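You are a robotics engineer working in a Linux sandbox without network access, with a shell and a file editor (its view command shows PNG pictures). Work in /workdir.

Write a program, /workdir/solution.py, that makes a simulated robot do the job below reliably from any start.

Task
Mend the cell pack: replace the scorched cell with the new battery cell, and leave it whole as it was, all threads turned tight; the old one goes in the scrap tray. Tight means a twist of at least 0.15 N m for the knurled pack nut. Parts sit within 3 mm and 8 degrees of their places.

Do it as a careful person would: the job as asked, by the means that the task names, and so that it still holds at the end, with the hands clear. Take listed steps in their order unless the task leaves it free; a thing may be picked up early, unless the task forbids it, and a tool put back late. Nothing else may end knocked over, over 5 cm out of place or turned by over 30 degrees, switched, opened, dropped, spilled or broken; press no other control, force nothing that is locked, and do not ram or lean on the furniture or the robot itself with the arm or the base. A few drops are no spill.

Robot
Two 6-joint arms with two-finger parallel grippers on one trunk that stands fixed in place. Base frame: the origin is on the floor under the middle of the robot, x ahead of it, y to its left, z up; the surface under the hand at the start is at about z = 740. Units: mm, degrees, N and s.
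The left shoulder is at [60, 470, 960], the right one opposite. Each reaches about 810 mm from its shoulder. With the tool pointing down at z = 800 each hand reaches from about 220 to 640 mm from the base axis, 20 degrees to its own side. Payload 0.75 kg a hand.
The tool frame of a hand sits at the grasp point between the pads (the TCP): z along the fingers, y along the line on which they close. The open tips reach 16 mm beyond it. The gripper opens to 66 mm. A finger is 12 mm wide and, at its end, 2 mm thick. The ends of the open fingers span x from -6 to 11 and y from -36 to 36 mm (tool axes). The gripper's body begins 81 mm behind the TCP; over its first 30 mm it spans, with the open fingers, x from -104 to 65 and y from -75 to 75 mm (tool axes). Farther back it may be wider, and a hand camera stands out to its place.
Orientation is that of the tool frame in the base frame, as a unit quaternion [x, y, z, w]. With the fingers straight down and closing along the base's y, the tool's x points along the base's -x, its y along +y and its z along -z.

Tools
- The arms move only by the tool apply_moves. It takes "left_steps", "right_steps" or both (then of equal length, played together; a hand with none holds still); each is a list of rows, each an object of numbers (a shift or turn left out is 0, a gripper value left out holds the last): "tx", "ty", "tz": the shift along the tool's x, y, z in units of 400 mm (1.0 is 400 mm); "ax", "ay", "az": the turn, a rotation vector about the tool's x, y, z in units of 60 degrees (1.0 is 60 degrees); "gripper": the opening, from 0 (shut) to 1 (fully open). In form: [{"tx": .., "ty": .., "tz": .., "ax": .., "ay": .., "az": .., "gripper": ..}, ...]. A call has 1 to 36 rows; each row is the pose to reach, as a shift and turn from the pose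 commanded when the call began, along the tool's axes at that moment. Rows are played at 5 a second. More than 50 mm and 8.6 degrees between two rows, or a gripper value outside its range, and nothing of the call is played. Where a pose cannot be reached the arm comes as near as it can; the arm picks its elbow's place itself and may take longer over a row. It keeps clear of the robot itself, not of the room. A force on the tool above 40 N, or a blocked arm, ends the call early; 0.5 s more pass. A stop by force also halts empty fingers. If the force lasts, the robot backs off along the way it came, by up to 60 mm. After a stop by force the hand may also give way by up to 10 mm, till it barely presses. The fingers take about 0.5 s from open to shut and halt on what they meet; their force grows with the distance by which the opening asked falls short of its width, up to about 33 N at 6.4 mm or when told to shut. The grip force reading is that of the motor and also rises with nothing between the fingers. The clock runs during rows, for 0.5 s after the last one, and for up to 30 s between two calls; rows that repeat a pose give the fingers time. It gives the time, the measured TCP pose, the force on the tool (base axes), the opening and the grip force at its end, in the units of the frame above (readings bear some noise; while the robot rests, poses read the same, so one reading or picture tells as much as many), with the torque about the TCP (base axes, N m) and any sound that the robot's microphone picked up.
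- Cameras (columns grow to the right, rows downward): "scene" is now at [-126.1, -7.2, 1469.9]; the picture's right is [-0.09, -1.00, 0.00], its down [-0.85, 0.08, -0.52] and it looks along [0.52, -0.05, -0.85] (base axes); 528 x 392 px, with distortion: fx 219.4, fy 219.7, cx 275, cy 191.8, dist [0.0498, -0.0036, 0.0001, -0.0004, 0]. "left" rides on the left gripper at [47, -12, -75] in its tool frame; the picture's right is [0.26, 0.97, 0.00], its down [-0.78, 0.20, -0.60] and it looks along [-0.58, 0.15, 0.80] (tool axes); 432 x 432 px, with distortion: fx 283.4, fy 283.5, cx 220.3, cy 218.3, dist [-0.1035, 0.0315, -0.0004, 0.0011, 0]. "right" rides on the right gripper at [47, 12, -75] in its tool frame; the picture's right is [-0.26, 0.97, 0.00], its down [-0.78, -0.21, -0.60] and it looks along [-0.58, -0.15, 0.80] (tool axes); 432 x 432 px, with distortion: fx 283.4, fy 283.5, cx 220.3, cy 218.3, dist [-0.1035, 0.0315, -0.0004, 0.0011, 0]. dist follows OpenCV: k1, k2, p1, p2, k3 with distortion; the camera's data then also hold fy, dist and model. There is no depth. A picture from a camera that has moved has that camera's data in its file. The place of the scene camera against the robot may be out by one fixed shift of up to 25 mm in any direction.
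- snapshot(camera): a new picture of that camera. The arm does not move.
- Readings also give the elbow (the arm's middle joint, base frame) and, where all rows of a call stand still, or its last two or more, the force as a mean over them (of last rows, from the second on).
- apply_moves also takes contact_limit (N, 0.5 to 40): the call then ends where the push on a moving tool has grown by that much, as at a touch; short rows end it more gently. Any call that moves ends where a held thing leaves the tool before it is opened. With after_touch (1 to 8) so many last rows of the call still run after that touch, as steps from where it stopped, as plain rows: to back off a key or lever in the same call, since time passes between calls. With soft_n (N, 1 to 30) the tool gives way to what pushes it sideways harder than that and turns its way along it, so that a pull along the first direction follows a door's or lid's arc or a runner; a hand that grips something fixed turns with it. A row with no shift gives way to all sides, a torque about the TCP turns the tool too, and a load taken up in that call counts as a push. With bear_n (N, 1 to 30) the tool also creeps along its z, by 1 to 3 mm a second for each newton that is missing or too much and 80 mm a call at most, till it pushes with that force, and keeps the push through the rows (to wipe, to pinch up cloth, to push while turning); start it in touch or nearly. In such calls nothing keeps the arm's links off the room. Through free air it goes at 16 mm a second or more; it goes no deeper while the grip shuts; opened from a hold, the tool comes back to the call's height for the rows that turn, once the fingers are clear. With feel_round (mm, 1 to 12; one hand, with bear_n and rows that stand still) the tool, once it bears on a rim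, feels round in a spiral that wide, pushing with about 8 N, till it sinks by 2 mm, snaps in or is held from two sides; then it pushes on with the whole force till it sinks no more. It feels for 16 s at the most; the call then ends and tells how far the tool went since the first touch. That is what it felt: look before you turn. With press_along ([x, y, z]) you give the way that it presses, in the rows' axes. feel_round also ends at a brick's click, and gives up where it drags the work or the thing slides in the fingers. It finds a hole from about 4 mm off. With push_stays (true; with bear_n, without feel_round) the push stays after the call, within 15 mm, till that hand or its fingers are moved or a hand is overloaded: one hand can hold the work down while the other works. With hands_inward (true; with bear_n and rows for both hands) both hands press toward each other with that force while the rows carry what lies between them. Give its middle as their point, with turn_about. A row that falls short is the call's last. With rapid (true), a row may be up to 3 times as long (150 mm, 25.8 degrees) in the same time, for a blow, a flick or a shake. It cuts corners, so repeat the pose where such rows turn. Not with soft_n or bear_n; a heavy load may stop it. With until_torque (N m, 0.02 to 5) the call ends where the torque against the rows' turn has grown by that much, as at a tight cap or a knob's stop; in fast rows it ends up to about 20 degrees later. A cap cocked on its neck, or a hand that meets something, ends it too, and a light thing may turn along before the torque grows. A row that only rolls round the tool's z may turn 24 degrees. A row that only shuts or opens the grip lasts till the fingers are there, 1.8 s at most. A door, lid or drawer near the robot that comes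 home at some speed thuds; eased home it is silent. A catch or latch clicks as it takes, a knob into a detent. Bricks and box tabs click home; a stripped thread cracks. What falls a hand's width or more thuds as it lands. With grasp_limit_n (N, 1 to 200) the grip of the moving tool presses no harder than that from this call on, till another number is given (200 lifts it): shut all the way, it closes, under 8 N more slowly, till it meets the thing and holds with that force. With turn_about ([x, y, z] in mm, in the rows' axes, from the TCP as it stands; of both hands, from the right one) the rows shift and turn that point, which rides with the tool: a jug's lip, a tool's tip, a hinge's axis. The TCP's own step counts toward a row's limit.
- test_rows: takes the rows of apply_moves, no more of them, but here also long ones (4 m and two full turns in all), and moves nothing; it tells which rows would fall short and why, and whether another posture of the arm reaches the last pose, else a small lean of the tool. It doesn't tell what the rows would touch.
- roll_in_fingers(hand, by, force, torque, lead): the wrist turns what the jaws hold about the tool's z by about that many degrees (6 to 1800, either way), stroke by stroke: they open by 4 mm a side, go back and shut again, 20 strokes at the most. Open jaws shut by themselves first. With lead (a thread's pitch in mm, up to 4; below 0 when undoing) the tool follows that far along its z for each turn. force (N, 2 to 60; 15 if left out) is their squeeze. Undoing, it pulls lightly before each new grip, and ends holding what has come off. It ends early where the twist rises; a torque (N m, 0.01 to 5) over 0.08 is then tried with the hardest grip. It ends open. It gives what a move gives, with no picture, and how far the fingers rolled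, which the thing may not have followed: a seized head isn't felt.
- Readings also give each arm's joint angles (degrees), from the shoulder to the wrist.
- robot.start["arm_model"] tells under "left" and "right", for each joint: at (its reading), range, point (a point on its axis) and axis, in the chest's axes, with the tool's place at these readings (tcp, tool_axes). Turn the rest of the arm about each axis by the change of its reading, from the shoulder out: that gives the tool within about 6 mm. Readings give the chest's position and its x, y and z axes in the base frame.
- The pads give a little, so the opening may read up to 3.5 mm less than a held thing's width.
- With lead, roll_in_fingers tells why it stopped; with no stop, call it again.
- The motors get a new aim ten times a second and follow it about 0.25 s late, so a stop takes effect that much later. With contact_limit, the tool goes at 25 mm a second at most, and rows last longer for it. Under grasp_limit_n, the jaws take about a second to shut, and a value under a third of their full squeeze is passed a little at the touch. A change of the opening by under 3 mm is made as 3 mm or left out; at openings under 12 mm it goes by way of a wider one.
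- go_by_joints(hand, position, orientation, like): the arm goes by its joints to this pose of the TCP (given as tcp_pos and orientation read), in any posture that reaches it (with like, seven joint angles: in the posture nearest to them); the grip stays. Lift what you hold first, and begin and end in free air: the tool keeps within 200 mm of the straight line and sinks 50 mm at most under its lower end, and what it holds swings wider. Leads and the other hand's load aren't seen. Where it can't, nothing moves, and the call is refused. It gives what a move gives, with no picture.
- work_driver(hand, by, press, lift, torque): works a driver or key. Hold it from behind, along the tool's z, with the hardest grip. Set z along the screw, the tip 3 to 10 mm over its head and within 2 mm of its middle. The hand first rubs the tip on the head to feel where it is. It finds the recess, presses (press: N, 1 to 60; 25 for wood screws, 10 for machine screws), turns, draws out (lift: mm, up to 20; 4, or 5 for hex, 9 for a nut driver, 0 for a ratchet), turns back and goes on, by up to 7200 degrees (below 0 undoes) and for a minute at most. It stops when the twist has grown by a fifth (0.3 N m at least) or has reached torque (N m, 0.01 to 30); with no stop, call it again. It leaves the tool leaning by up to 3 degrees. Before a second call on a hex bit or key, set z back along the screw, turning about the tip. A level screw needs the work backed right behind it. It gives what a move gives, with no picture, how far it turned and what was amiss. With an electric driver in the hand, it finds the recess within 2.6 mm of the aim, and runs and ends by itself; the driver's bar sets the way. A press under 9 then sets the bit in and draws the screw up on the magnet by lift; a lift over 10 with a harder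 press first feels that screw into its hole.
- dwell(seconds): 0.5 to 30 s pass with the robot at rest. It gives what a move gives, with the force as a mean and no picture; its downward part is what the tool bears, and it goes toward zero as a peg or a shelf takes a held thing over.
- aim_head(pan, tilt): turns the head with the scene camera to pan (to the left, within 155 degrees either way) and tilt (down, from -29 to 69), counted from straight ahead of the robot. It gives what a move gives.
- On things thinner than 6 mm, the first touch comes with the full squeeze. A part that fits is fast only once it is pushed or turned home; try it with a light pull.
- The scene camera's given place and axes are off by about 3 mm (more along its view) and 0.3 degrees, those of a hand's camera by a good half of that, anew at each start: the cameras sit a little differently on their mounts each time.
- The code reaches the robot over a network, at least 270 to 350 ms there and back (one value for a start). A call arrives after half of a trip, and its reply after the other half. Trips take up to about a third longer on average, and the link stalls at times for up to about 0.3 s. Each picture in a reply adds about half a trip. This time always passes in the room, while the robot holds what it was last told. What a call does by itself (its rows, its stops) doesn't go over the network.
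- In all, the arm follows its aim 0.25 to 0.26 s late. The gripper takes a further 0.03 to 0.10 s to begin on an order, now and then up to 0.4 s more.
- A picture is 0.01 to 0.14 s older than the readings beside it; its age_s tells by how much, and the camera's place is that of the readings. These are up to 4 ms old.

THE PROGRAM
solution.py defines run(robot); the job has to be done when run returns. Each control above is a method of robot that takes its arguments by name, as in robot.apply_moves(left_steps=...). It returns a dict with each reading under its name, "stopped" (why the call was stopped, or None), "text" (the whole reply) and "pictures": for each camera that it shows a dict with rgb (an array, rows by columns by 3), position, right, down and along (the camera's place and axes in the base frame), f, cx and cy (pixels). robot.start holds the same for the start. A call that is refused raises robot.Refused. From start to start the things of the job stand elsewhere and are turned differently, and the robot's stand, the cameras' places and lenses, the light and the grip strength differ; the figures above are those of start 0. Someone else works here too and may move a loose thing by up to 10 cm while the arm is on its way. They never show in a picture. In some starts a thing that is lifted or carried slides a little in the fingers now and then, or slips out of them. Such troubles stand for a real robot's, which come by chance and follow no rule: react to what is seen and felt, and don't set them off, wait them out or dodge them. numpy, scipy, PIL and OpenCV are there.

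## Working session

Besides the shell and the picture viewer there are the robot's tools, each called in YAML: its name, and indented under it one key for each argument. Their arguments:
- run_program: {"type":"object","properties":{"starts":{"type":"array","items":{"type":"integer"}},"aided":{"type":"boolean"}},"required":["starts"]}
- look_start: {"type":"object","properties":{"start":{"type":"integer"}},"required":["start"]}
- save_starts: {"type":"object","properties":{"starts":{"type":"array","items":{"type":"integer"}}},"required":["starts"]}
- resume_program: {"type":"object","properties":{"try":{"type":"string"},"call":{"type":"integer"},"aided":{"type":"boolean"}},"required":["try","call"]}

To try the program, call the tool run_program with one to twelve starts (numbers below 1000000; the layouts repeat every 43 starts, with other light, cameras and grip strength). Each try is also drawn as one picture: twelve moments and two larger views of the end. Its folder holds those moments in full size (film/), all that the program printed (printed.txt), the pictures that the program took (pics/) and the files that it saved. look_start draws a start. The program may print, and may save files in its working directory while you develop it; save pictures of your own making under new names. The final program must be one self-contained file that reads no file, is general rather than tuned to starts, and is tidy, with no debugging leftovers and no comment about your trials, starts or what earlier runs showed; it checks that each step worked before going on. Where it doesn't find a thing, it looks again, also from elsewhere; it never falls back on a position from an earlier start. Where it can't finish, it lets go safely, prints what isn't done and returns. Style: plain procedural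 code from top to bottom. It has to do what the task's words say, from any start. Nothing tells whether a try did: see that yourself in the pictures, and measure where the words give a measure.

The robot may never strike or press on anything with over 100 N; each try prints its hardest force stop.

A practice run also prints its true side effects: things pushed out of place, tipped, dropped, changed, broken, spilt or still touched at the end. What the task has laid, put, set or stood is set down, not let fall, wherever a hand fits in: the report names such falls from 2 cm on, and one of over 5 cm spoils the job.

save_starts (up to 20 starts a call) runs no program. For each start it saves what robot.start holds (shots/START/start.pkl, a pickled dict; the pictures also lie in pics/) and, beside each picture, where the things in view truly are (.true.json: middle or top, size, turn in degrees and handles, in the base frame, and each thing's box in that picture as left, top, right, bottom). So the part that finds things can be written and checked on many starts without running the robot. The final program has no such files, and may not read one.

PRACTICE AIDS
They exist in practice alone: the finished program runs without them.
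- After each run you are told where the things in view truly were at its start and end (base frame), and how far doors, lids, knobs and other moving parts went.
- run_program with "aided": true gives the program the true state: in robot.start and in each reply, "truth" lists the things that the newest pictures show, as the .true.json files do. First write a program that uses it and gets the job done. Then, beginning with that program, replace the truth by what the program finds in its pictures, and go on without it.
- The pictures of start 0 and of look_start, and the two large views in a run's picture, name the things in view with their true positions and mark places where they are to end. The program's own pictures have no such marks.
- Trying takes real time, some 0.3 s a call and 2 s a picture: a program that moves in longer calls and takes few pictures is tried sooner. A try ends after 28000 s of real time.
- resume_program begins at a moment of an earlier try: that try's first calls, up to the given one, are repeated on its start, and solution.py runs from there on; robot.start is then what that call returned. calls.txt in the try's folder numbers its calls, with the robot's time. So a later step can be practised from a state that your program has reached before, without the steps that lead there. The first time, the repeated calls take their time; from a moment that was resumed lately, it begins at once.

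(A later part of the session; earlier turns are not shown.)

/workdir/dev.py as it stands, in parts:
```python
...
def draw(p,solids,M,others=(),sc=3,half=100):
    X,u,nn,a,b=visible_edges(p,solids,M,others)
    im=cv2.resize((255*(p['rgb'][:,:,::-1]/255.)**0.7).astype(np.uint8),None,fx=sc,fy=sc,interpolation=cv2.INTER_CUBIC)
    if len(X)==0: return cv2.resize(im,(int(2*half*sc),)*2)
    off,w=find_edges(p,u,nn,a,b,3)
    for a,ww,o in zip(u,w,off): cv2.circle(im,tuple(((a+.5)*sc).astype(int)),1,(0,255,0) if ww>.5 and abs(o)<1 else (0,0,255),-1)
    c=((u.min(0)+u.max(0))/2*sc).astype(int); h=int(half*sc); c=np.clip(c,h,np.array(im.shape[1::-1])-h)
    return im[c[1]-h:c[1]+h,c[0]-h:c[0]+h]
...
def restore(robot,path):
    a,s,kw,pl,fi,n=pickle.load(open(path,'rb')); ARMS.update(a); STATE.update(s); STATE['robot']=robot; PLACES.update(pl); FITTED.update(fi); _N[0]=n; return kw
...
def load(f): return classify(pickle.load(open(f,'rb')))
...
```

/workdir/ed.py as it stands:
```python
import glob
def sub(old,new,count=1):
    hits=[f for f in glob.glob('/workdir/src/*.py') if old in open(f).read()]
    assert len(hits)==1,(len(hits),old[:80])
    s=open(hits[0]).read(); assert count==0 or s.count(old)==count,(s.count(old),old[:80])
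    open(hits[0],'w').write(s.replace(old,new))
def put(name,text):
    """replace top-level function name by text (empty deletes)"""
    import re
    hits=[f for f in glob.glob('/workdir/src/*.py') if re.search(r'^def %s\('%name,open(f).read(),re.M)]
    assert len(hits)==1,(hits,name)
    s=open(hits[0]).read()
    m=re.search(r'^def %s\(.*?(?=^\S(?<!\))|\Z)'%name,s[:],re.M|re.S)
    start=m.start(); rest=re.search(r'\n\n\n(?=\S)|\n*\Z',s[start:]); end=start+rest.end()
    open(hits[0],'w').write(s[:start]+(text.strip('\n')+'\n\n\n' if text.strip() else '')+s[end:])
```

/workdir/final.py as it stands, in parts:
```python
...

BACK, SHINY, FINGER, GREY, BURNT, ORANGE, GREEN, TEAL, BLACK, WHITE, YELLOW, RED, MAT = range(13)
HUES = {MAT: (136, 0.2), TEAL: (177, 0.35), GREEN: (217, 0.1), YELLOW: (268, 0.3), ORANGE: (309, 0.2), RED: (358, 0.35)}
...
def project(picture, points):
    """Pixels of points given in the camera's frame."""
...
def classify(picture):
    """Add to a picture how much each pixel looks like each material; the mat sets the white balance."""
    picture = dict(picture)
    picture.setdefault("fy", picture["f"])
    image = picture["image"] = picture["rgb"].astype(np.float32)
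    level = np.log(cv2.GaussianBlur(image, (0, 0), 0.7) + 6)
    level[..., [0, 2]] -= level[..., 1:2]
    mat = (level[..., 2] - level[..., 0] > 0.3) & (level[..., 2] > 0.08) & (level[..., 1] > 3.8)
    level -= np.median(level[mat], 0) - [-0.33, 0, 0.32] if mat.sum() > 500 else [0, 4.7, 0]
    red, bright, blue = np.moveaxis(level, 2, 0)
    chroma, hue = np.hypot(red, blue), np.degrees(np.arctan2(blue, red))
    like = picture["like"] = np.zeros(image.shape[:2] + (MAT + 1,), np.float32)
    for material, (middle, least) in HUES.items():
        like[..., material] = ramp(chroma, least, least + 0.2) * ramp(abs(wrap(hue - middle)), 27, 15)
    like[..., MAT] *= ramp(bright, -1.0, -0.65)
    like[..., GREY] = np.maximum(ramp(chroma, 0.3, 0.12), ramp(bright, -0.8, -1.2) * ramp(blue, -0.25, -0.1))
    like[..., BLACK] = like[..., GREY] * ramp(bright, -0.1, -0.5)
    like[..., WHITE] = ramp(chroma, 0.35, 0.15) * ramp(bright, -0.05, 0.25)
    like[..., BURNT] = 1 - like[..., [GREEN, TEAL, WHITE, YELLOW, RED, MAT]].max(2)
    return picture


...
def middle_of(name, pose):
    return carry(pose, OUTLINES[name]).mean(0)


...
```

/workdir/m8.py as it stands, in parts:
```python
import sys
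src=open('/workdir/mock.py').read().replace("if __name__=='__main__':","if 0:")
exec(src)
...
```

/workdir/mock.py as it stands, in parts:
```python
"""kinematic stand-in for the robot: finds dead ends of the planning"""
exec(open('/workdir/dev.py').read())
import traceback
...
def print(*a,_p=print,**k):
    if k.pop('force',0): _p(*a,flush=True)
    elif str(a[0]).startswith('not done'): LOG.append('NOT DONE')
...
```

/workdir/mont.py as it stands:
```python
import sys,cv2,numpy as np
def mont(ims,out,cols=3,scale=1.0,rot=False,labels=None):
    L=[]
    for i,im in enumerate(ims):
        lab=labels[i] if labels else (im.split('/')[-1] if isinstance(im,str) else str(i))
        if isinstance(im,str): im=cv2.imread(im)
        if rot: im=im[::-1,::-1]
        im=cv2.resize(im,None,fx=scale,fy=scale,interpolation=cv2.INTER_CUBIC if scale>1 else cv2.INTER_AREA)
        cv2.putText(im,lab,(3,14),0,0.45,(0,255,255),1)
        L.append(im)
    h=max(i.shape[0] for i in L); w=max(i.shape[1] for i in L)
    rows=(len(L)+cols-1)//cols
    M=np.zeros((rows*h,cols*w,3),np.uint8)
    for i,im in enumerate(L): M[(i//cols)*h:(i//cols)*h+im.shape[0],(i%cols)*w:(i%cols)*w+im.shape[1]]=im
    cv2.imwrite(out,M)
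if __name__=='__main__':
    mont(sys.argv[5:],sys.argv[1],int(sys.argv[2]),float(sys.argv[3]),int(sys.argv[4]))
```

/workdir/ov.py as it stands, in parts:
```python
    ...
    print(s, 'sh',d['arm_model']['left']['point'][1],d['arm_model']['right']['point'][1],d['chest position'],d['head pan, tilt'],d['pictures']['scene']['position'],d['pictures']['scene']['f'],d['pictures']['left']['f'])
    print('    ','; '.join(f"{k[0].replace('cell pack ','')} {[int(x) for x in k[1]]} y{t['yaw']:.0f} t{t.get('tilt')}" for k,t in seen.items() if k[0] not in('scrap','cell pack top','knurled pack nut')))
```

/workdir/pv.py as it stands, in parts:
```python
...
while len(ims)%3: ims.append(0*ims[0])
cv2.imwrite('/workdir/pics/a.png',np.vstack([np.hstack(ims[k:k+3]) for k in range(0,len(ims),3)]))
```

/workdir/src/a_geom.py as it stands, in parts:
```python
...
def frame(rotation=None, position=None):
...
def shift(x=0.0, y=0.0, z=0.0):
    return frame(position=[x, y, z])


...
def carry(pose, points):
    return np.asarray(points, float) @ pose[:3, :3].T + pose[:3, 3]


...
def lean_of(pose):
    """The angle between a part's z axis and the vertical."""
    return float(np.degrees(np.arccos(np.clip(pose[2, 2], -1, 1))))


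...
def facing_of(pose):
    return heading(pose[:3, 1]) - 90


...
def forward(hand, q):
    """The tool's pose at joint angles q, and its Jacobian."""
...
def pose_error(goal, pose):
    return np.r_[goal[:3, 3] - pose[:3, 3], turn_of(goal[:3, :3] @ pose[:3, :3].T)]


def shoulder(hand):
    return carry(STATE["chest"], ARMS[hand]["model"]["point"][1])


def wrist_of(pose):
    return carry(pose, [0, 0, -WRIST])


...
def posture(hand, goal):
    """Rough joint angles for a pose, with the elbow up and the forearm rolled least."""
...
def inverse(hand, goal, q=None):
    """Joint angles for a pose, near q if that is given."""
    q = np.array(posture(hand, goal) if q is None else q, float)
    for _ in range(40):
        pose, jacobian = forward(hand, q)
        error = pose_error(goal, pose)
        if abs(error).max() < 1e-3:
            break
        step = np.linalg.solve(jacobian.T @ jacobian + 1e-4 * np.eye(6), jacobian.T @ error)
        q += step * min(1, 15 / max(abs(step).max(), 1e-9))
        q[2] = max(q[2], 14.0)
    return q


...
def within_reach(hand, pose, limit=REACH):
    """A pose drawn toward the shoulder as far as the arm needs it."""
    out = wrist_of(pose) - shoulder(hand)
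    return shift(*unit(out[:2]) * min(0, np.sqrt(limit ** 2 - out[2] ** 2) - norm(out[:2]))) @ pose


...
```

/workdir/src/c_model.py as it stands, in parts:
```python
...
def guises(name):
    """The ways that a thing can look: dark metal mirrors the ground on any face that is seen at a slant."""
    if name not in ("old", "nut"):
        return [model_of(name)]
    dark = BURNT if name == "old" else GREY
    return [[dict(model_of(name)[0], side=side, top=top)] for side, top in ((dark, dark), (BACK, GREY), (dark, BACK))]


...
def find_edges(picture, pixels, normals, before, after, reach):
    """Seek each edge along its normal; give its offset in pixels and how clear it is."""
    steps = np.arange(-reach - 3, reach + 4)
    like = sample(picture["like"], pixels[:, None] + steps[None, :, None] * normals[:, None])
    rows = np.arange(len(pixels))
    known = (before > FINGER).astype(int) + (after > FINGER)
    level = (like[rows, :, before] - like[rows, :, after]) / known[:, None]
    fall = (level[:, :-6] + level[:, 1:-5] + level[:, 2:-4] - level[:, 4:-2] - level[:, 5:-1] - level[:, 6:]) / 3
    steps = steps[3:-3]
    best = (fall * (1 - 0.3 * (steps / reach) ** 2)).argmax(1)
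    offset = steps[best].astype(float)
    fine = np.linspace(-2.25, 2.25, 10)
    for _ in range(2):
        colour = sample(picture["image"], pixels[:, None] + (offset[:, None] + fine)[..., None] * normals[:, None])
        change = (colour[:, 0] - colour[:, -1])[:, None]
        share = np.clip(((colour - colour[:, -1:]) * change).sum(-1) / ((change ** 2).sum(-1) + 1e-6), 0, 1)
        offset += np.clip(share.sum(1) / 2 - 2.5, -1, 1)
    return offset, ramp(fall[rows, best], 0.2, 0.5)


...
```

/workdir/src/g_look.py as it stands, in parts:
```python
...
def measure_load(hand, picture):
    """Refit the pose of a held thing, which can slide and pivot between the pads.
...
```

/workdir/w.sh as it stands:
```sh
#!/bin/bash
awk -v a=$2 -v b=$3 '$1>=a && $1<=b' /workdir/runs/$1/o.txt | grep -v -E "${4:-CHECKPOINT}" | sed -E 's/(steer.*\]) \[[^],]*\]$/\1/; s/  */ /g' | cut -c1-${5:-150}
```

View /workdir/runs/046_start61/film.png

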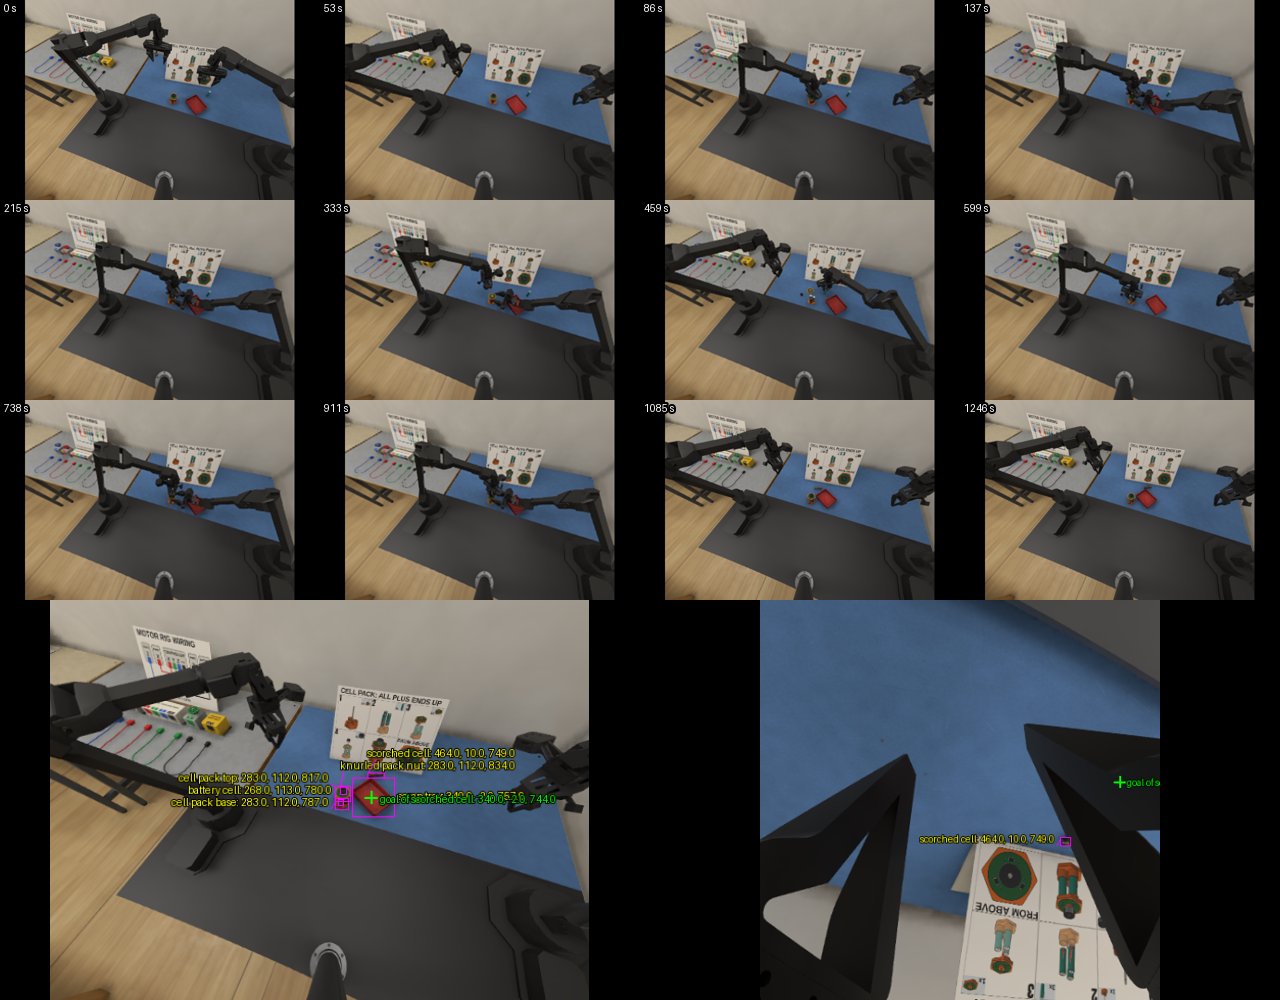

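```bash
cd /workdir && ./w.sh 046_start61 975 1097 "CHECKPOINT|spot (lying|lean|tipp|prop)|fit old 0.[45]" 190 | head -90
```

```text
980.7 steer right [-1.76 -0.68 10.75 -0.28 0.6 -0.06] [4.1, 6.2, -6.0]
981.9 steer right [ 0.31 -0.35 17.12 -0.79 1.09 -0.16] [2.7, 6.1, -6.3]
983.1 steer right [ 1.01 -0.63 22.24 -0.83 1.14 -0.33] [2.6, 5.5, -6.8]
988.2 STEP 7 put the scorched cell in the scrap tray {'leaflet': (508, 23, 740, -85), 'tray': (308, -85, 740, 48), 'pack': (284, 107, 739, 177), 'old': (442, 57, 739, 0)}
992.3 pic 680
992.3 fit old 0.6 61 [442.96 57.52 740. ] 0.0 True False
992.3 fit old 0.92 35 [441.87 58.11 740. ] 0.0 True False
992.3 fit old 0.6 59 [447.1 54.51 740. ] 0.0 True False
995.5 pic 683
995.5 fit old 0.77 36 [442.11 57.37 740. ] 0.0 True False
995.5 fit old 0.92 35 [441.97 57.44 740. ] 0.0 True False
998.3 steer left [-0.04 0. -1.09 -0.13 -0.05 0.42] [2.2, -1.8, 2.0]
999.7 steer left [-1.42 -0.08 12.6 -0.16 -0.15 -0.31] [3.4, -2.9, 2.2]
1000.9 steer left [-1.25 0.43 8.09 -0.2 -0.26 -0.36] [-2.6, 2.7, 2.2]
1002.1 steer left [ 1.43 0.25 5.78 -0.17 0.46 -0.32] [1.3, -2.0, 3.0]
1003.1 steer left [ 0.58 0.24 2.48 -0.17 0.46 -0.32] [1.5, -2.3, 3.1]
1004.2 steer left [-2.81 -0.09 -2.64 -0.18 -0.52 -0.36] [-4.8, 3.7, 2.2]
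1005.3 steer left [-1.72 0.35 -2.5 -0.16 -0.15 -0.36] [-5.7, 6.4, 0.8]
1006.3 steer left [ 0.33 -0.27 -3.04 -0.1 0.31 -0.37] [-2.1, 3.7, 1.8]
1007.9 TAKE left old 16.5 [ 2.91 -0.31 4.94]
1010.7 steer left [-1.05 -0.02 2.06 0.08 -0.4 0. ] [2.8, -2.1, -2.1]
1011.9 steer left [-3.92 -0.43 2.49 0.04 -1.13 0.01] [3.7, -4.5, -4.0]
1013.1 steer left [-2.26 -0.18 8.54 0.11 -0.66 0.01] [3.6, -4.4, -4.8]
1017.4 load old 0.62 20 [-7.07 0.25 61. ] [ 8.7 -0.09]
1017.4 load old 0.62 20 [-7.07 0.25 61. ] [ 8.7 -0.09]
1017.4 pic 700
1020.6 # 701 apply_moves ["left hand out of reach, approached as far as the arm can: row 8 (row 8: the arm would meet the robot's body; short by 14.0 mm and 5.0 degrees)"]
1020.6 clipped left [ -77.73 165.57 -138.69 -66.24 -34.36 -17.73]
1020.6 SETBACK row 1 steps farther than a row can; nothing moved
1021.9 # 703 apply_moves ["left hand out of reach, approached as far as the arm can: row 1 (row 1: the arm would meet the robot's body; short by 4.0 mm and 0.0 degrees)"]
1021.9 clipped left [-14.38 15.69 -14.71 -3.13 -3.09 -2.86]
1022.9 # 704 apply_moves ["left hand out of reach, approached as far as the arm can: row 1 (row 1: the arm would meet the robot's body; short by 3.0 mm and 0.0 degrees)"]
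1022.9 clipped left [-14.33 14.75 -10.05 -3.15 -2.99 -2.91]
1022.9 steer left [-0.42 -0.12 0.22 -0.03 -0.02 -0.1 ] [5.5, -7.9, 5.0]
1023.9 # 705 apply_moves ["left hand out of reach, approached as far as the arm can: row 1 (row 1: the arm would meet the robot's body; short by 3.0 mm and 0.0 degrees)"]
1023.9 clipped left [-14.82 15.08 -5.12 -3.06 -3.09 -3.07]
1023.9 steer left [-0.22 -0.29 -0.21 0.02 -0.04 0.05] [5.1, -7.3, 4.0]
1024.9 # 706 apply_moves ["left hand out of reach, approached as far as the arm can: row 1 (row 1: the arm would meet the robot's body; short by 3.0 mm and 0.0 degrees)"]
1024.9 clipped left [-14.58 14.68 -0.51 -3.11 -3.09 -3.03]
1024.9 steer left [-0.33 -0.39 -0.09 -0.03 -0.13 0.06] [5.9, -7.3, 4.8]
1026.0 # 707 apply_moves ["left hand out of reach, approached as far as the arm can: row 1 (row 1: the arm would meet the robot's body; short by 3.0 mm and 0.0 degrees)"]
1026.0 clipped left [-14.6 14.59 4.26 -3. -2.92 -3.17]
1026.0 steer left [-0.53 -0.58 -0.08 0.06 -0.03 0.14] [4.9, -6.5, 4.6]
1027.2 # 708 apply_moves ["left hand out of reach, approached as far as the arm can: row 2 (row 2: the arm would meet the robot's body; short by 6.0 mm and 0.0 degrees)"]
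1027.2 steer left [-0.98 -0.7 0.3 0.06 -0.03 0.14] [5.7, -7.2, 3.9]
1028.3 # 709 apply_moves ["left hand out of reach, approached as far as the arm can: row 1 (row 1: the arm would meet the robot's body; short by 14.0 mm and 0.0 degrees)"]
1028.3 clipped left [ 0.11 -1.02 34. -0.59 -0.13 0.06]
1032.7 clipped left [30.22 11.49 29.95 0.17 -2.05 2.31]
1032.7 SETBACK the left arm was stopped on its way
1034.3 clipped left [11.2 9.98 38.37 -0.2 -2.34 2.17]
1035.5 clipped left [-4.46 -3.67 36.31 -1.06 -2.03 -0.06]
1035.5 steer left [ 1.96 -21.43 2.95 0.07 -0.82 2.5 ] [-8.6, 9.4, 1.2]
1036.8 steer left [ 1.96 -7.63 10.16 -4.09 -1.5 0.48] [-7.6, 8.5, 0.5]
1038.0 clipped left [-7.4 -6.27 35.65 -1.96 -1.91 -0.33]
1038.0 steer left [-0.49 -2.44 12.32 -5.47 -2.17 0.2 ] [-6.3, 7.7, -1.2]
1039.3 clipped left [-7.45 -6.31 33.27 -2.02 -2. 0. ]
1039.3 steer left [ 0.05 -0.57 17.24 -5.95 -2.2 -0.08] [-5.9, 7.6, -1.1]
1040.5 clipped left [-7.25 -7.12 35.47 -1.94 -2.36 -0.21]
1040.5 steer left [-0.15 -0.53 19.75 -6.42 -2.39 0.1 ] [-4.2, 4.5, -2.8]
1041.7 steer left [ 0.21 -0.27 27.12 -6.43 -2.39 0.11] [-5.0, 5.7, -2.5]
1043.3 load old 0.2 4 [-11.77 0.41 60.16] [15.02 -0.1 ]
1043.3 load old 0.64 16 [-8.76 -0.12 58.88] [18.21 -0.09]
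1043.3 pic 720
1043.3 SETBACK the place for the scorched cell has changed
1046.8 steer left [ 1.15 -2.4 7.73 0.14 -0.08 0.12] [-7.5, 7.3, -0.8]
1048.0 steer left [ 0.6 -3.54 15.26 -0.48 -0.33 0.45] [-7.9, 8.6, -1.3]
1049.2 steer left [ 1.52 -1.02 24.33 -1.06 -0.22 0.41] [-8.1, 9.8, 0.6]
1050.4 steer left [ 0.33 0.18 26.72 -1.39 -0.58 -0.16] [-6.2, 8.2, -0.9]
1053.3 load old 0.6 15 [-8.75 -0.33 59.15] [18.26 -0.09]
1053.3 load old 0.68 17 [11.25 -0.16 65.72] [-0.32 -0.09]
1053.3 pic 728
1055.5 clipped left [-5.89 -7.78 37.43 -2.23 -3.04 -0.29]
1057.1 shove left [-0.47 0.7 0.38 -0.13 0.33 0.04] [9.1, -8.1, -2.9]
1057.1 lower left 18.38 [9.1, -8.1, -2.9]
1058.5 lower left 17.34 [6.5, -4.8, -0.3]
1059.9 lower left 14.73 [3.1, -1.4, 0.2]
1061.1 lower left 11.68 [0.6, -1.0, 1.0]
1062.3 lower left 6.98 [1.2, -0.6, 2.3]
1063.3 lower left 3.28 [1.3, -0.3, 1.6]
1064.3 lower left 0.18 [0.7, -1.0, 2.5]
1065.3 lower left -3.02 [0.8, -0.9, 1.5]
1066.3 lower left -5.82 [1.1, -1.4, 2.1]
1067.4 lower left -9.52 [1.3, -0.4, 2.5]
1067.4 DOWN left old [ 2.59 -3.35 -9.84 -1.51 -1.32 0.08]
1072.0 clipped left [-3.55 -9.03 32.54 -2.32 -3.29 -0.47]
1072.0 steer left [-3.84 1.53 0.2 -0.6 -0.98 0.01] [0.8, -1.2, -4.4]
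1073.2 clipped left [-3.15 -9.27 32.96 -2.46 -3.12 -0.47]
1073.2 steer left [-1.21 0.63 5.39 -0.33 -0.33 0.01] [0.9, -0.8, -4.1]
1074.4 clipped left [-4.38 -7.93 32.06 -2.17 -2.71 -0.47]
1074.4 steer left [ 1.62 -0.41 11.38 -0.07 0.31 0.01] [2.3, -2.4, -5.0]
```

```bash
cd /workdir && grep "STEP 7" runs/046_start39/o.txt | cut -c1-250; T=$(grep "STEP 7" runs/046_start39/o.txt | cut -d' ' -f1); ./w.sh 046_start39 $T 1300 "CHECKPOINT|spot |fit old 0.[456]|fit pack|nut seen" 150 | head -100
```

```text
943.4 STEP 7 put the scorched cell in the scrap tray {'leaflet': (530, -118, 740, -88), 'tray': (413, -108, 740, 147), 'pack': (332, 76, 739, 174), 'old': (383, 217, 739, 0)}
943.4 STEP 7 put the scorched cell in the scrap tray {'leaflet': (530, -118, 740, -88), 'tray': (413, -108, 740, 147), 'pack': (332, 76, 739, 174), 'o
946.7 pic 630
946.7 fit old 0.92 35 [382.58 218.16 740. ] 0.0 True False
950.0 pic 633
950.0 fit old 0.79 96 [382.3 217.08 740.03] 0.01 True False
950.0 fit old 0.78 28 [381.65 217.41 740. ] 0.0 True False
950.0 fit old 0.73 77 [387.63 213.28 740. ] 0.0 True False
953.0 steer left [-1. 0.03 -1.68 -0.27 0.13 0.27] [-2.9, 1.7, 1.3]
954.5 steer left [-2.98 0.41 12.85 -0.2 -0.51 0.46] [-3.1, 3.6, 0.7]
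955.8 steer left [-0.4 0.36 7.81 -0.12 0.33 -0.08] [-3.3, 3.3, 2.3]
956.9 steer left [-0.9 0.71 3.89 -0.14 0.22 -0.07] [-3.4, 3.4, 1.5]
958.0 steer left [ 0.25 -0.03 1.05 -0.03 0.68 0.05] [-4.1, 3.3, 2.3]
959.6 TAKE left old 16.6 [5.25 0.33 9.48]
962.5 steer left [-0.03 0.83 6.58 -0.2 -0.31 -0.11] [2.3, -2.7, -4.5]
970.1 load old 0.4 36 [12.75 0.14 65.31] [-9.64 0.16]
970.1 load old 0.47 42 [11.6 0.35 66. ] [-8.84 0.15]
970.1 pic 646
973.0 # 647 apply_moves ['left hand out of reach, approached as far as the arm can: row 6 (row 6: joint 2 at its end (1 is at the shoulder); short by 
973.0 clipped left [ -2.79 31.82 -43.99 8.33 4.57 1.69]
974.4 # 648 apply_moves ['left hand out of reach, approached as far as the arm can: row 3 (row 3: joint 2 at its end (1 is at the shoulder); short by 
974.4 clipped left [-11.33 52.54 -71.62 13.16 8.5 3.05]
974.4 shove left [-95.04 -24.29 -57.13 7.55 -16.48 -2. ] [-1.9, -2.7, 14.5]
974.4 SETBACK the left hand can't get to its place
977.4 clipped left [-12.42 0.4 -8.66 0.58 1.94 2.48]
977.4 steer left [-2.54 -6.34 -0.57 0.6 -1.69 0.27] [2.2, -7.2, 3.6]
978.8 clipped left [-15.61 -5.19 -5.17 -0.16 1.89 1.89]
978.8 steer left [-0.93 -7.46 0.94 -0.32 -1.77 0.86] [-6.7, 13.1, 0.3]
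980.1 clipped left [-12.98 -6.86 -2.45 -0.5 1.94 1.62]
980.1 steer left [-0.18 -3.1 4.16 -1.67 -1.84 0.27] [-5.2, 9.7, 1.0]
981.4 steer left [ 0.19 -0.09 9.73 -2.51 -1.78 0.21] [-1.4, 1.9, -0.5]
982.6 clipped left [-12.13 -7.07 -0.94 -0.32 1.88 1.73]
982.6 steer left [ 0.08 -0.6 14.83 -2.5 -1.77 0.06] [-5.3, 9.8, 0.0]
983.9 clipped left [-12.62 -7.79 -0.38 -0.45 1.88 1.64]
983.9 steer left [ 0.13 -1.05 20.18 -2.54 -1.88 0.08] [-3.8, 9.3, -0.5]
985.1 steer left [-0.63 0.35 26.78 -3.09 -2.05 0.12] [-4.8, 8.8, -0.3]
988.5 load old 0.17 17 [15.21 2.05 64.61] [-10.38 0.07]
988.5 load old 0.19 20 [16.06 1.87 60.43] [-10.47 0.07]
988.5 pic 659
991.5 shove left [ 0.68 -2.37 1.11 -0.13 0.4 -0.35] [-4.2, 7.4, -0.8]
991.5 lower left 19.19 [-4.2, 7.4, -0.8]
992.9 lower left 13.19 [-1.7, 4.0, 1.9]
994.2 lower left 8.23 [-0.6, 0.9, 1.7]
995.4 lower left 4.23 [-0.2, 0.3, 2.2]
996.5 lower left 1.15 [0.6, -0.7, 1.6]
997.5 lower left -1.74 [1.0, -1.2, 2.2]
998.5 lower left -5.25 [0.4, -0.2, 2.3]
999.6 lower left -7.83 [0.1, -1.5, 2.2]
1000.6 lower left -10.33 [1.5, -1.0, 2.0]
1000.6 DOWN left old [ 2.09 -2.37 -10.34 -0.79 -0.38 -0.13]
1005.2 steer left [-3.89 -2.57 -0.35 0.88 -0.8 0.05] [1.5, -3.4, -3.7]
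1006.5 steer left [-1.01 -0.22 5.39 0.33 -0.09 0.05] [3.3, -8.5, -3.1]
1007.7 steer left [-1.66 -0.23 9.33 0.43 -0.13 -0.08] [1.1, -3.4, -4.8]
1009.0 steer left [ 2.14 1.9 18.47 -0.19 0.71 0.17] [4.1, -11.1, -2.4]
1010.2 steer left [-0.97 -1.63 22.25 0.6 0.04 0.21] [1.4, -4.6, -3.7]
1011.5 steer left [ 0.77 0.9 31.75 -0.1 0.78 -0.14] [3.8, -11.3, -2.6]
1012.6 pic 679
1012.6 fit old 0.87 106 [337.68 -38.96 757.49] 78.49 True False
1012.6 fit old 0.79 89 [333.44 -36.86 760.54] 80.1 True False
1019.4 clipped left [-14.46 -6.33 -0.06 0.81 2.08 1.72]
1019.4 pic 682
1024.3 pic 685
1028.9 clipped left [-12.27 -8.55 1.2 0.8 1.72 1.61]
1033.0 pic 690
1033.0 fit old 1.0 17 [358.19 101.95 749.2 ] 90.0 True True
1033.0 fit old 1.0 17 [358.19 101.95 749.2 ] 90.0 True True
1040.5 pic 693
1040.5 fit old 0.97 116 [286.44 -10.86 749.15] 87.93 True False
1040.5 fit old 0.98 118 [286.45 -10.84 748.99] 88.01 True False
1043.6 pic 696
1043.6 fit old 0.73 11 [ 512.17 -220.11 740. ] 0.0 True False
1043.6 fit old 0.92 99 [343.1 -43.52 742.72] 81.54 False False
1043.6 fit old 0.86 78 [338.14 -39.09 758.97] 81.0 True False
1048.2 pic 699
1048.2 fit old 0.92 112 [340. -41.22 751.56] 85.3 False False
1048.2 fit old 0.91 103 [337.1 -39.06 756.7 ] 87.04 True False
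1049.9 pic 701
1049.9 fit old 0.85 104 [339.38 -40.76 752.97] 80.7 True False
1049.9 fit old 0.86 97 [334.11 -36.79 761.88] 82.19 False False
1049.9 SETBACK the scorched cell doesn't stay in place
1056.7 steer right [ 0.03 1.43 7.21 -0.31 0.17 0.17] [1.9, 3.7, -2.4]
1058.0 steer right [-0.18 0.22 13. 0.14 0.05 0.2 ] [1.3, 2.3, -3.2]
1059.3 steer right [-0.08 0.15 18.06 0.05 0.17 0.24] [0.2, 0.3, -3.9]
1060.6 steer right [-0.23 -1.23 23.5 0.16 0.12 0.18] [0.6, 0.7, -4.7]
1061.8 steer right [-0.35 -0.39 29.77 0.05 0.13 0.23] [1.1, 0.7, -4.0]
1066.0 pic 711
1071.0 pic 714
1075.7 clipped left [-12.74 -8.33 0.13 0.84 1.83 1.87]
1079.8 pic 719
1079.8 fit old 0.94 17 [360.85 106.41 749.2 ] 90.0 True True
1079.8 fit old 0.94 17 [360.85 106.41 749.2 ] 90.0 True True
1079.8 fit old 0.7 85 [289.92 -11.9 745.69] 54.41 True False
1079.8 fit old 0.7 81 [288.43 -13.96 751.6 ] 64.59 True False
1087.3 pic 722
1087.3 fit old 1.0 116 [286.54 -10.8 750.17] 88.43 True False
1087.3 fit old 0.99 116 [286.5 -10.8 750.68] 89.08 True False
1090.5 pic 725
1090.5 fit old 0.94 15 [ 513.6 -222.32 740. ] 0.0 True False
1090.5 fit old 0.97 99 [342.84 -42.55 745.31] 83.46 True False
1090.5 fit old 0.89 80 [338.56 -38.67 759.53] 82.34 True False
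1093.9 pic 727
```

```bash
cd /workdir && T=$(grep SETBACK runs/046_start37/o.txt | head -1 | cut -d' ' -f1); ./w.sh 046_start37 $(echo "$T-22"|bc) $(echo "$T+45"|bc) "CHECKPOINT|spot |fit pack|nut seen|steer" 130 | head -40; echo; T=$(grep SETBACK runs/046_start72/o.txt | head -1 | cut -d' ' -f1);  ./w.sh 046_start72 $(echo "$T-16"|bc) $(echo "$T+100"|bc) "CHECKPOINT|spot |fit pack|nut seen|steer|press|shove" 130 | head -30
```

```text
bash: bc: command not found
bash: bc: command not found
awk: cmd. line:1: |fit
awk: cmd. line:1: ^ syntax error
bash: bc: command not found
bash: bc: command not found
awk: cmd. line:1: |fit
awk: cmd. line:1: ^ syntax error
```

```bash
cd /workdir && for d in runs/04[46]_*; do echo -n "$(basename $d): "; grep -E "load old|DOWN .* old|TAKE .* old" $d/o.txt | sed -E 's/  */ /g; s/\[ /[/g' | awk '{ if ($2=="TAKE") printf " T"; else if ($2=="load") printf " (%s %s %s)", $4,$5,$9; else printf " D%s", $7 }'; echo; done | cut -c1-220
```

```text
044_start26:  T (0.57 43 [2.53) (0.65 51 [1.15) D-6.2 T (0.72 69 [-24.02) D-2.85
044_start27:  T (0.59 16 [-2.62) (0.73 19 [11.45) D0.93
044_start29:  T (0.27 20 ]) (0.49 17 [11.44) D-3.03
044_start30:  T (0.64 18 [-1.62) (0.64 18 [-1.62) D-1.17
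044_start32:  T (0.64 18 [-0.51) (0.64 18 [-0.51) D0.02
044_start33:  T (0.52 44 [0.73) (0.53 46 [-0.17) D-3.28 T (0.44 35 [0.34) (0.53 40 [3.64) D-9.49
044_start34:  T (0.46 32 [2.62) (0.47 33 [2.39) D-1.51 T (0.3 20 [2.21) (0.64 14 ]) D-0.7
044_start35:  T (0.48 38 [1.8) (0.64 52 [-0.1) D-4.46
046_start36:  T (0.71 20 [-5.56) D0.08 T (0.66 59 [-11.91) (0.67 59 [-12.74) D-1.02
046_start37:  T (0.32 25 [-1.64) (0.45 31 [3.02) (0.32 25 [-1.62) (0.7 16 [-7.48) D2.42 T (0.63 62 [-26.14) (0.63 62 [-26.14) D-1.12
046_start38:  T (0.45 35 [1.43) (0.59 46 [-0.02) D-4.89 T (0.57 51 [-12.44) (0.57 51 [-12.44) D0.21
046_start39:  T (0.56 44 [1.78) (0.56 44 [1.78) D-2.31 T (0.4 36 [-9.64) (0.47 42 ]) (0.17 17 [-10.38) (0.19 20 [-10.47) D-10.34 T (0.81 64 [57.28) D0.79
046_start45:  T (0.72 18 [-0.41) D-0.54 T (0.9 86 [-28.93) D-1.65
046_start48:  T (0.52 44 [1.56) (0.52 45 [1.05) D-2.35 T (0.53 28 [6.4) (0.53 28 [6.4) D1.03
046_start51:  T (0.68 17 [-0.75) (0.68 17 [-0.75) D-0.17
046_start54:  T (0.58 15 [-0.34) (0.62 16 [0.41) D-0.52
046_start57:  T (0.56 14 ]) (0.56 14 ]) D-1.14
046_start61:  T (0.58 44 [1.49) (0.61 48 [0.6) D-4.17 T (0.62 20 ]) (0.62 20 ]) (0.2 4 [15.02) (0.64 16 [18.21) (0.6 15 [18.26) (0.68 17 [-0.32) D-9.84
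046_start67:  T (0.62 16 [-1.37) (0.62 18 [-12.77) D-0.47
046_start72:  T (0.5 13 ]) (0.54 19 [10.1) D-3.12
```

```bash
cd /workdir && cat x5.py; cat > oldpics.py <<'E'
exec(open('/workdir/dev.py').read())
import os
def old_load_pics(pattern='04[3-9]_*',name='old'):
    out=[]
    for d in sorted(glob.glob('/workdir/runs/'+pattern)):
        if not os.path.exists(d+'/o.txt'): continue
        L=open(d+'/o.txt').read().split('\n')
        for k,l in enumerate(L):
            if ' pic ' in l and 'load '+name in L[k-1]: out.append(f'{d}/p{int(l.split()[-1]):04d}.pic')
    return out
if __name__=='__main__':
    F=old_load_pics('04[46]_*'); print(len(F)); ims=[]
    for f in F[:30]:
        p=pickle.load(open(f,'rb')); h=[h for h,a in p['meta']['arms'].items() if a['load']=='old'][0]; a=p['meta']['arms'][h]
        p.setdefault('fy',p['f']); c=project(p,carry(inv(a['mount'])@a['held'],[0,0,40])).astype(int)
        im=(255*(p['rgb'][:,:,::-1]/255.)**0.6).astype(np.uint8)[c[1]-70:c[1]+70,c[0]-60:c[0]+60]; im=cv2.resize(im,(200,233),interpolation=cv2.INTER_CUBIC)
        cv2.putText(im,f.split('start')[1][:-4],(2,12),0,.45,(0,255,255),1); ims.append(im)
    cv2.imwrite('/workdir/pics/a.png',np.vstack([np.hstack(ims[k:k+6]) for k in range(0,30,6)]))
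E
python3 oldpics.py
```

```text
exec(open('dev.py').read())
out=[]
for f in sys.argv[2:]:
    p=load(f'runs/{sys.argv[1]}/p{int(f):04d}.pic'); m=p['meta']; FITTED.clear(); FITTED.update(m['fitted'])
    a=[a for a in m['arms'].values() if a['load']][0]
    out.append(np.vstack([draw(p,model_of(a['load']),inv(a['mount'])@a['held'],p['hiding'][:1],3,65)[::-1,::-1],draw(p,model_of('pack'),inv(p['pose'])@m['places']['pack'],p['hiding'],3,65)[::-1,::-1]]))
cv2.imwrite('pics/a.png',np.hstack(out))
35
```

View /workdir/pics/a.png

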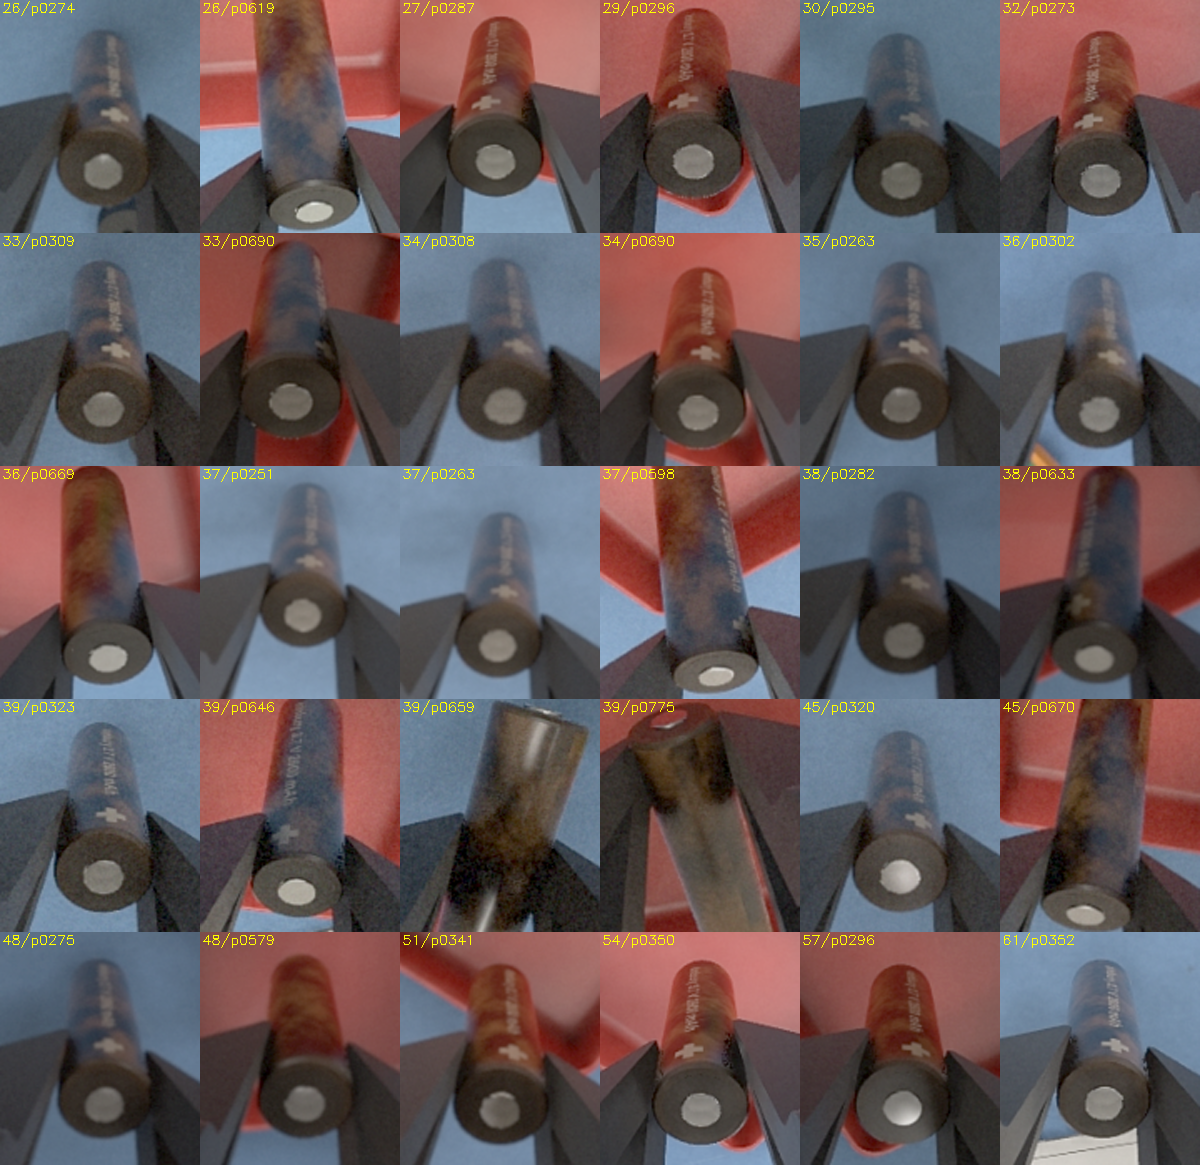

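```bash
cd /workdir && cat > x7.py <<'E'
exec(open('/workdir/dev.py').read())
for f,s in (('046_start61/p0700','046_start61/s7'),('046_start39/p0646','046_start39/s7')):
    restore(None,f'runs/{s}.pkl'); p=load(f'runs/{f}.pic'); a=p['meta']['arms']['left']; ARMS['left']=a
    T=p['pose']@inv(a['mount']); cell=T@a['held']; R=Rotation.align_vectors([[0,0,1]],[cell[:3,2]])[0].as_matrix()
    goal=frame(R@cell[:3,:3],[*cell[:2,3],762])@inv(a['held'])
    q=inverse('left',goal,p['q']); print(T[:3,3],lean_of(T),facing_of(T),norm(wrist_of(T)-shoulder('left')),norm(wrist_of(goal)-shoulder('left')),p['q'],q,pose_error(goal,forward('left',q)[0]))
    print(ARMS['left']['model']['range'], a['offsets'])
    for e in (14,20,25,30,35): qq=p['q'].copy(); qq[2]=e; print(e,round(norm(wrist_of(forward('left',qq)[0])-shoulder('left')),1),end='; ')
    print()
E
python3 x7.py; cat x3.py
```

```text
[292.43 -71.91 861.43] 179.7207365643731 -37.030443022911435 597.9902353509322 627.3174226604973 [65.95 59.81 29.72  0.01 92.34 29.09] [ 65.62  71.27 139.03 178.97 108.4  208.41] [  99.74 -229.65  123.68   77.     37.8    -2.52]
[[-175.0, 175.0], [-104.0, 70.0], [0.0, 0.0], [2.0, 178.0], [-175.0, 175.0], [-105.0, 126.0], [-175.0, 175.0]] [ 0.93  0.03  0.01 -0.25 -1.97  0.7 ]
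14 605.7; 20 604.1; 25 601.5; 30 597.8; 35 592.9; 
[376.77 -82.97 867.12] 163.93411798558196 -37.69408762150478 595.0805484031252 620.1764705387424 [64.2  58.42 32.75 -9.92 75.02 23.55] [61.01 72.27 14.   -3.55 93.82 22.77] [ 20.4  -36.3   14.26  -7.09  -4.01  -0.02]
[[-175.0, 175.0], [-104.0, 70.0], [0.0, 0.0], [2.0, 178.0], [-175.0, 175.0], [-105.0, 126.0], [-175.0, 175.0]] [-1.88  0.07  0.08  2.82 -0.74  2.06]
14 605.6; 20 604.0; 25 601.4; 30 597.7; 35 592.8; 
exec(open('dev.py').read())
restore(None,'runs/041_start9/s4.pkl'); STATE['fallen']={'nut','new','old'}
_t=trace
def trace(*a):
    if a[0]=='fit' and a[2]>.55: _t(*a)
def use(f):
    p=load(f); PLACES.clear(); PLACES.update(p['meta']['places']); FITTED.clear(); FITTED.update(p['meta']['fitted']); ARMS.update(p['meta']['arms'])
    p['hiding']=p['hiding'][:1]; return p,'left'
if __name__=='__main__':
  for f,n in (('042_start16/p0858','old'),('042_start16/p0860','old'),('042_start17/p0336','old'),('042_start17/p0338','old'),('042_start17/p0344','old'),('042_start19/p0323','nut'),('042_start19/p0325','nut'),('041_start16/p0365','new'),('041_start9/p0512','nut'),('040_start3/p0348','old'),('040_start3/p0413','nut')):
    p,h=use(f'runs/{f}.pic'); PLACES.pop(n,None); t=time.time()
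    ok=sight(h,n,p); print('==',f,n,ok,ok and middle_of(n,PLACES[n]),ok and round(lean_of(PLACES[n])),round(time.time()-t,1))
```

```bash
cd /workdir && cp -r src src_v4 && python3 - <<'E'
from ed import *
sub('BACK, SHINY, FINGER, GREY, BURNT, ORANGE, GREEN, TEAL, BLACK, WHITE, YELLOW, RED, MAT = range(13)','BACK, SHINY, FINGER, GREY, DARK, BURNT, ORANGE, GREEN, TEAL, BLACK, WHITE, YELLOW, RED, MAT = range(14)')
sub('''    like[..., BURNT] = 1 -''','''    like[..., DARK] = -3 * np.log(cv2.GaussianBlur(image.max(2), (0, 0), 0.7) + 6)
    like[..., BURNT] = 1 -''')
sub('''    best = (fall * (1 - 0.3''','''    best = (np.minimum(fall, 1 + fall / 10) * (1 - 0.3''')
sub('''    q = np.array(posture(hand, goal) if q is None else q, float)
''','''    goal = within_reach(hand, goal, REACH + 9)
    q = np.array(posture(hand, goal) if q is None else q, float)
''')
sub('''    """Joint angles for a pose, near q if that is given."""''','''    """Joint angles for a pose, or for as near to it as the arm reaches; near q if that is given."""''')
E
cat > x8.py <<'E'
exec(open('/workdir/oldpics.py').read().replace("if __name__=='__main__':","if 0:"))
NAME=sys.argv[1]
F=old_load_pics(sys.argv[2],NAME); ims=[]
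OUT=[]
def trace(*a):
    if a[0]=='load': OUT.append(a)
if len(sys.argv)>3: exec(sys.argv[3])
for f in F:
    p=load(f); h=[h for h,a in p['meta']['arms'].items() if a['load']==NAME][0]; a=ARMS[h]=dict(p['meta']['arms'][h]); was=a['held']
    p['hiding']=p['hiding'][:1]; T=p['pose']@inv(a['mount'])
    a['held']=frame(T[:3,:3].T,[GRIPS[NAME]['aside'],0,8])@shift(z=-GRIPS[NAME]['height']); n=a['held']
    OUT.clear(); measure_load(h,p); H=a['held']; pv=lambda H: np.degrees(np.arcsin(H[0,2]))-np.degrees(np.arcsin(n[0,2]))
    tr=[t for t in p['meta']['truth'] or [] if t['name']=={'old':'scorched cell','nut':'knurled pack nut'}[NAME]]
    print(f.split('runs/')[1][1:-4].replace('_start','_'),'%.2f %3d'%OUT[-1][2:4],'piv %5.1f (was %5.1f)'%(pv(H),pv(was)),'z %.1f (%.1f)'%(H[2,3]-n[2,3],was[2,3]-n[2,3]),*(['true tilt',tr[0]['tilt'],'dz %.1f'%(middle_of(NAME,T@H)[2]-tr[0]['centre'][2])] if tr else []))
    im=draw(p,guises(NAME)[0],inv(a['mount'])@H,p['hiding'],2,60); cv2.putText(im,f.split('start')[1][:-4],(2,12),0,.45,(0,255,255),1); ims.append(cv2.resize(im,(200,200)))
while len(ims)%6: ims.append(0*ims[0])
cv2.imwrite('/workdir/pics/a.png',np.vstack([np.hstack(ims[k:k+6]) for k in range(0,min(36,len(ims)),6)]))
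E
python3 x8.py old "04[46]_*" "guises=lambda n:[[dict(model_of(n)[0],side=DARK,top=DARK)]]"
```

```text
44_26/p0274 0.67  54 piv  -0.5 (was   1.4) z 6.0 (5.0) true tilt 2 dz -5.9
44_26/p0619 0.94  91 piv  -0.2 (was   3.8) z 3.0 (4.5) true tilt 1 dz -2.2
44_27/p0287 0.99  77 piv   0.1 (was  11.8) z 1.2 (-2.5) true tilt 1 dz -1.2
44_29/p0296 0.96  77 piv  -0.9 (was  11.3) z 1.0 (1.2) true tilt 1 dz -1.2
44_30/p0295 0.78  61 piv   0.1 (was  -1.2) z 1.9 (-1.0) true tilt 1 dz -3.9
44_32/p0273 0.95  76 piv  -0.6 (was  -0.4) z 0.6 (-2.7) true tilt 1 dz -2.8
44_33/p0309 0.73  61 piv   0.4 (was   0.6) z 1.9 (2.4) true tilt 1 dz -2.0
44_33/p0690 0.62  48 piv  -1.3 (was   3.2) z -1.3 (9.1) true tilt 1 dz -2.0
44_34/p0308 0.77  63 piv   1.0 (was   3.0) z 2.6 (2.9) true tilt 1 dz -1.1
44_34/p0690 0.97  78 piv  -1.6 (was  -0.9) z 0.7 (-1.4) true tilt 1 dz -2.3
44_35/p0263 0.81  66 piv  -0.1 (was   0.6) z 2.9 (3.8) true tilt 1 dz -3.7
46_36/p0302 0.82  64 piv   0.4 (was  -5.5) z 1.9 (-0.1)
46_36/p0669 0.97  88 piv  -0.3 (was   1.4) z 3.7 (5.7)
46_37/p0251 0.86  80 piv  -2.3 (was   0.4) z 14.7 (-1.2)
46_37/p0263 0.90  84 piv  -2.3 (was  -6.4) z 14.5 (6.2)
46_37/p0598 0.86  84 piv  -1.4 (was   2.7) z 5.2 (5.7)
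46_38/p0282 0.75  59 piv   0.1 (was   1.3) z 0.7 (2.2)
46_38/p0633 0.95  87 piv  -0.6 (was   3.0) z 4.2 (4.0)
46_39/p0323 0.90  73 piv  -0.4 (was   2.4) z 1.0 (-1.1)
46_39/p0646 0.96  88 piv   0.0 (was   7.2) z 4.9 (5.1)
46_39/p0659 0.22  20 piv   0.0 (was   1.3) z 0.0 (3.9)
46_39/p0775 0.08   7 piv   0.0 (was  90.2) z 0.0 (-55.5)
46_45/p0320 0.71  60 piv  -0.9 (was  -0.7) z 4.3 (1.4)
46_45/p0670 0.90  87 piv  -1.6 (was  -1.2) z 2.6 (2.6)
46_48/p0275 0.76  65 piv  -0.7 (was   1.6) z 5.6 (4.0)
46_48/p0579 0.98  81 piv  -0.7 (was   6.0) z 1.8 (-1.5)
46_51/p0341 0.47  39 piv  -2.9 (was  -0.7) z 7.9 (0.7)
46_54/p0350 0.99  75 piv  -0.0 (was   1.1) z 0.3 (-1.9)
46_57/p0296 0.95  75 piv  -0.5 (was  -0.2) z 1.4 (-0.3)
46_61/p0352 0.90  73 piv  -0.0 (was   1.3) z 3.7 (4.3)
46_61/p0700 0.94  73 piv  -1.0 (was   8.9) z 0.6 (-2.0)
46_61/p0720 0.17   4 piv   0.0 (was   8.4) z 0.0 (-3.3)
46_61/p0728 0.29   7 piv   0.0 (was -20.2) z 0.0 (6.0)
46_67/p0337 0.71  58 piv   0.1 (was -12.4) z 1.9 (-0.6)
46_72/p0301 0.66  56 piv  -1.8 (was  10.2) z 3.8 (1.9)
```

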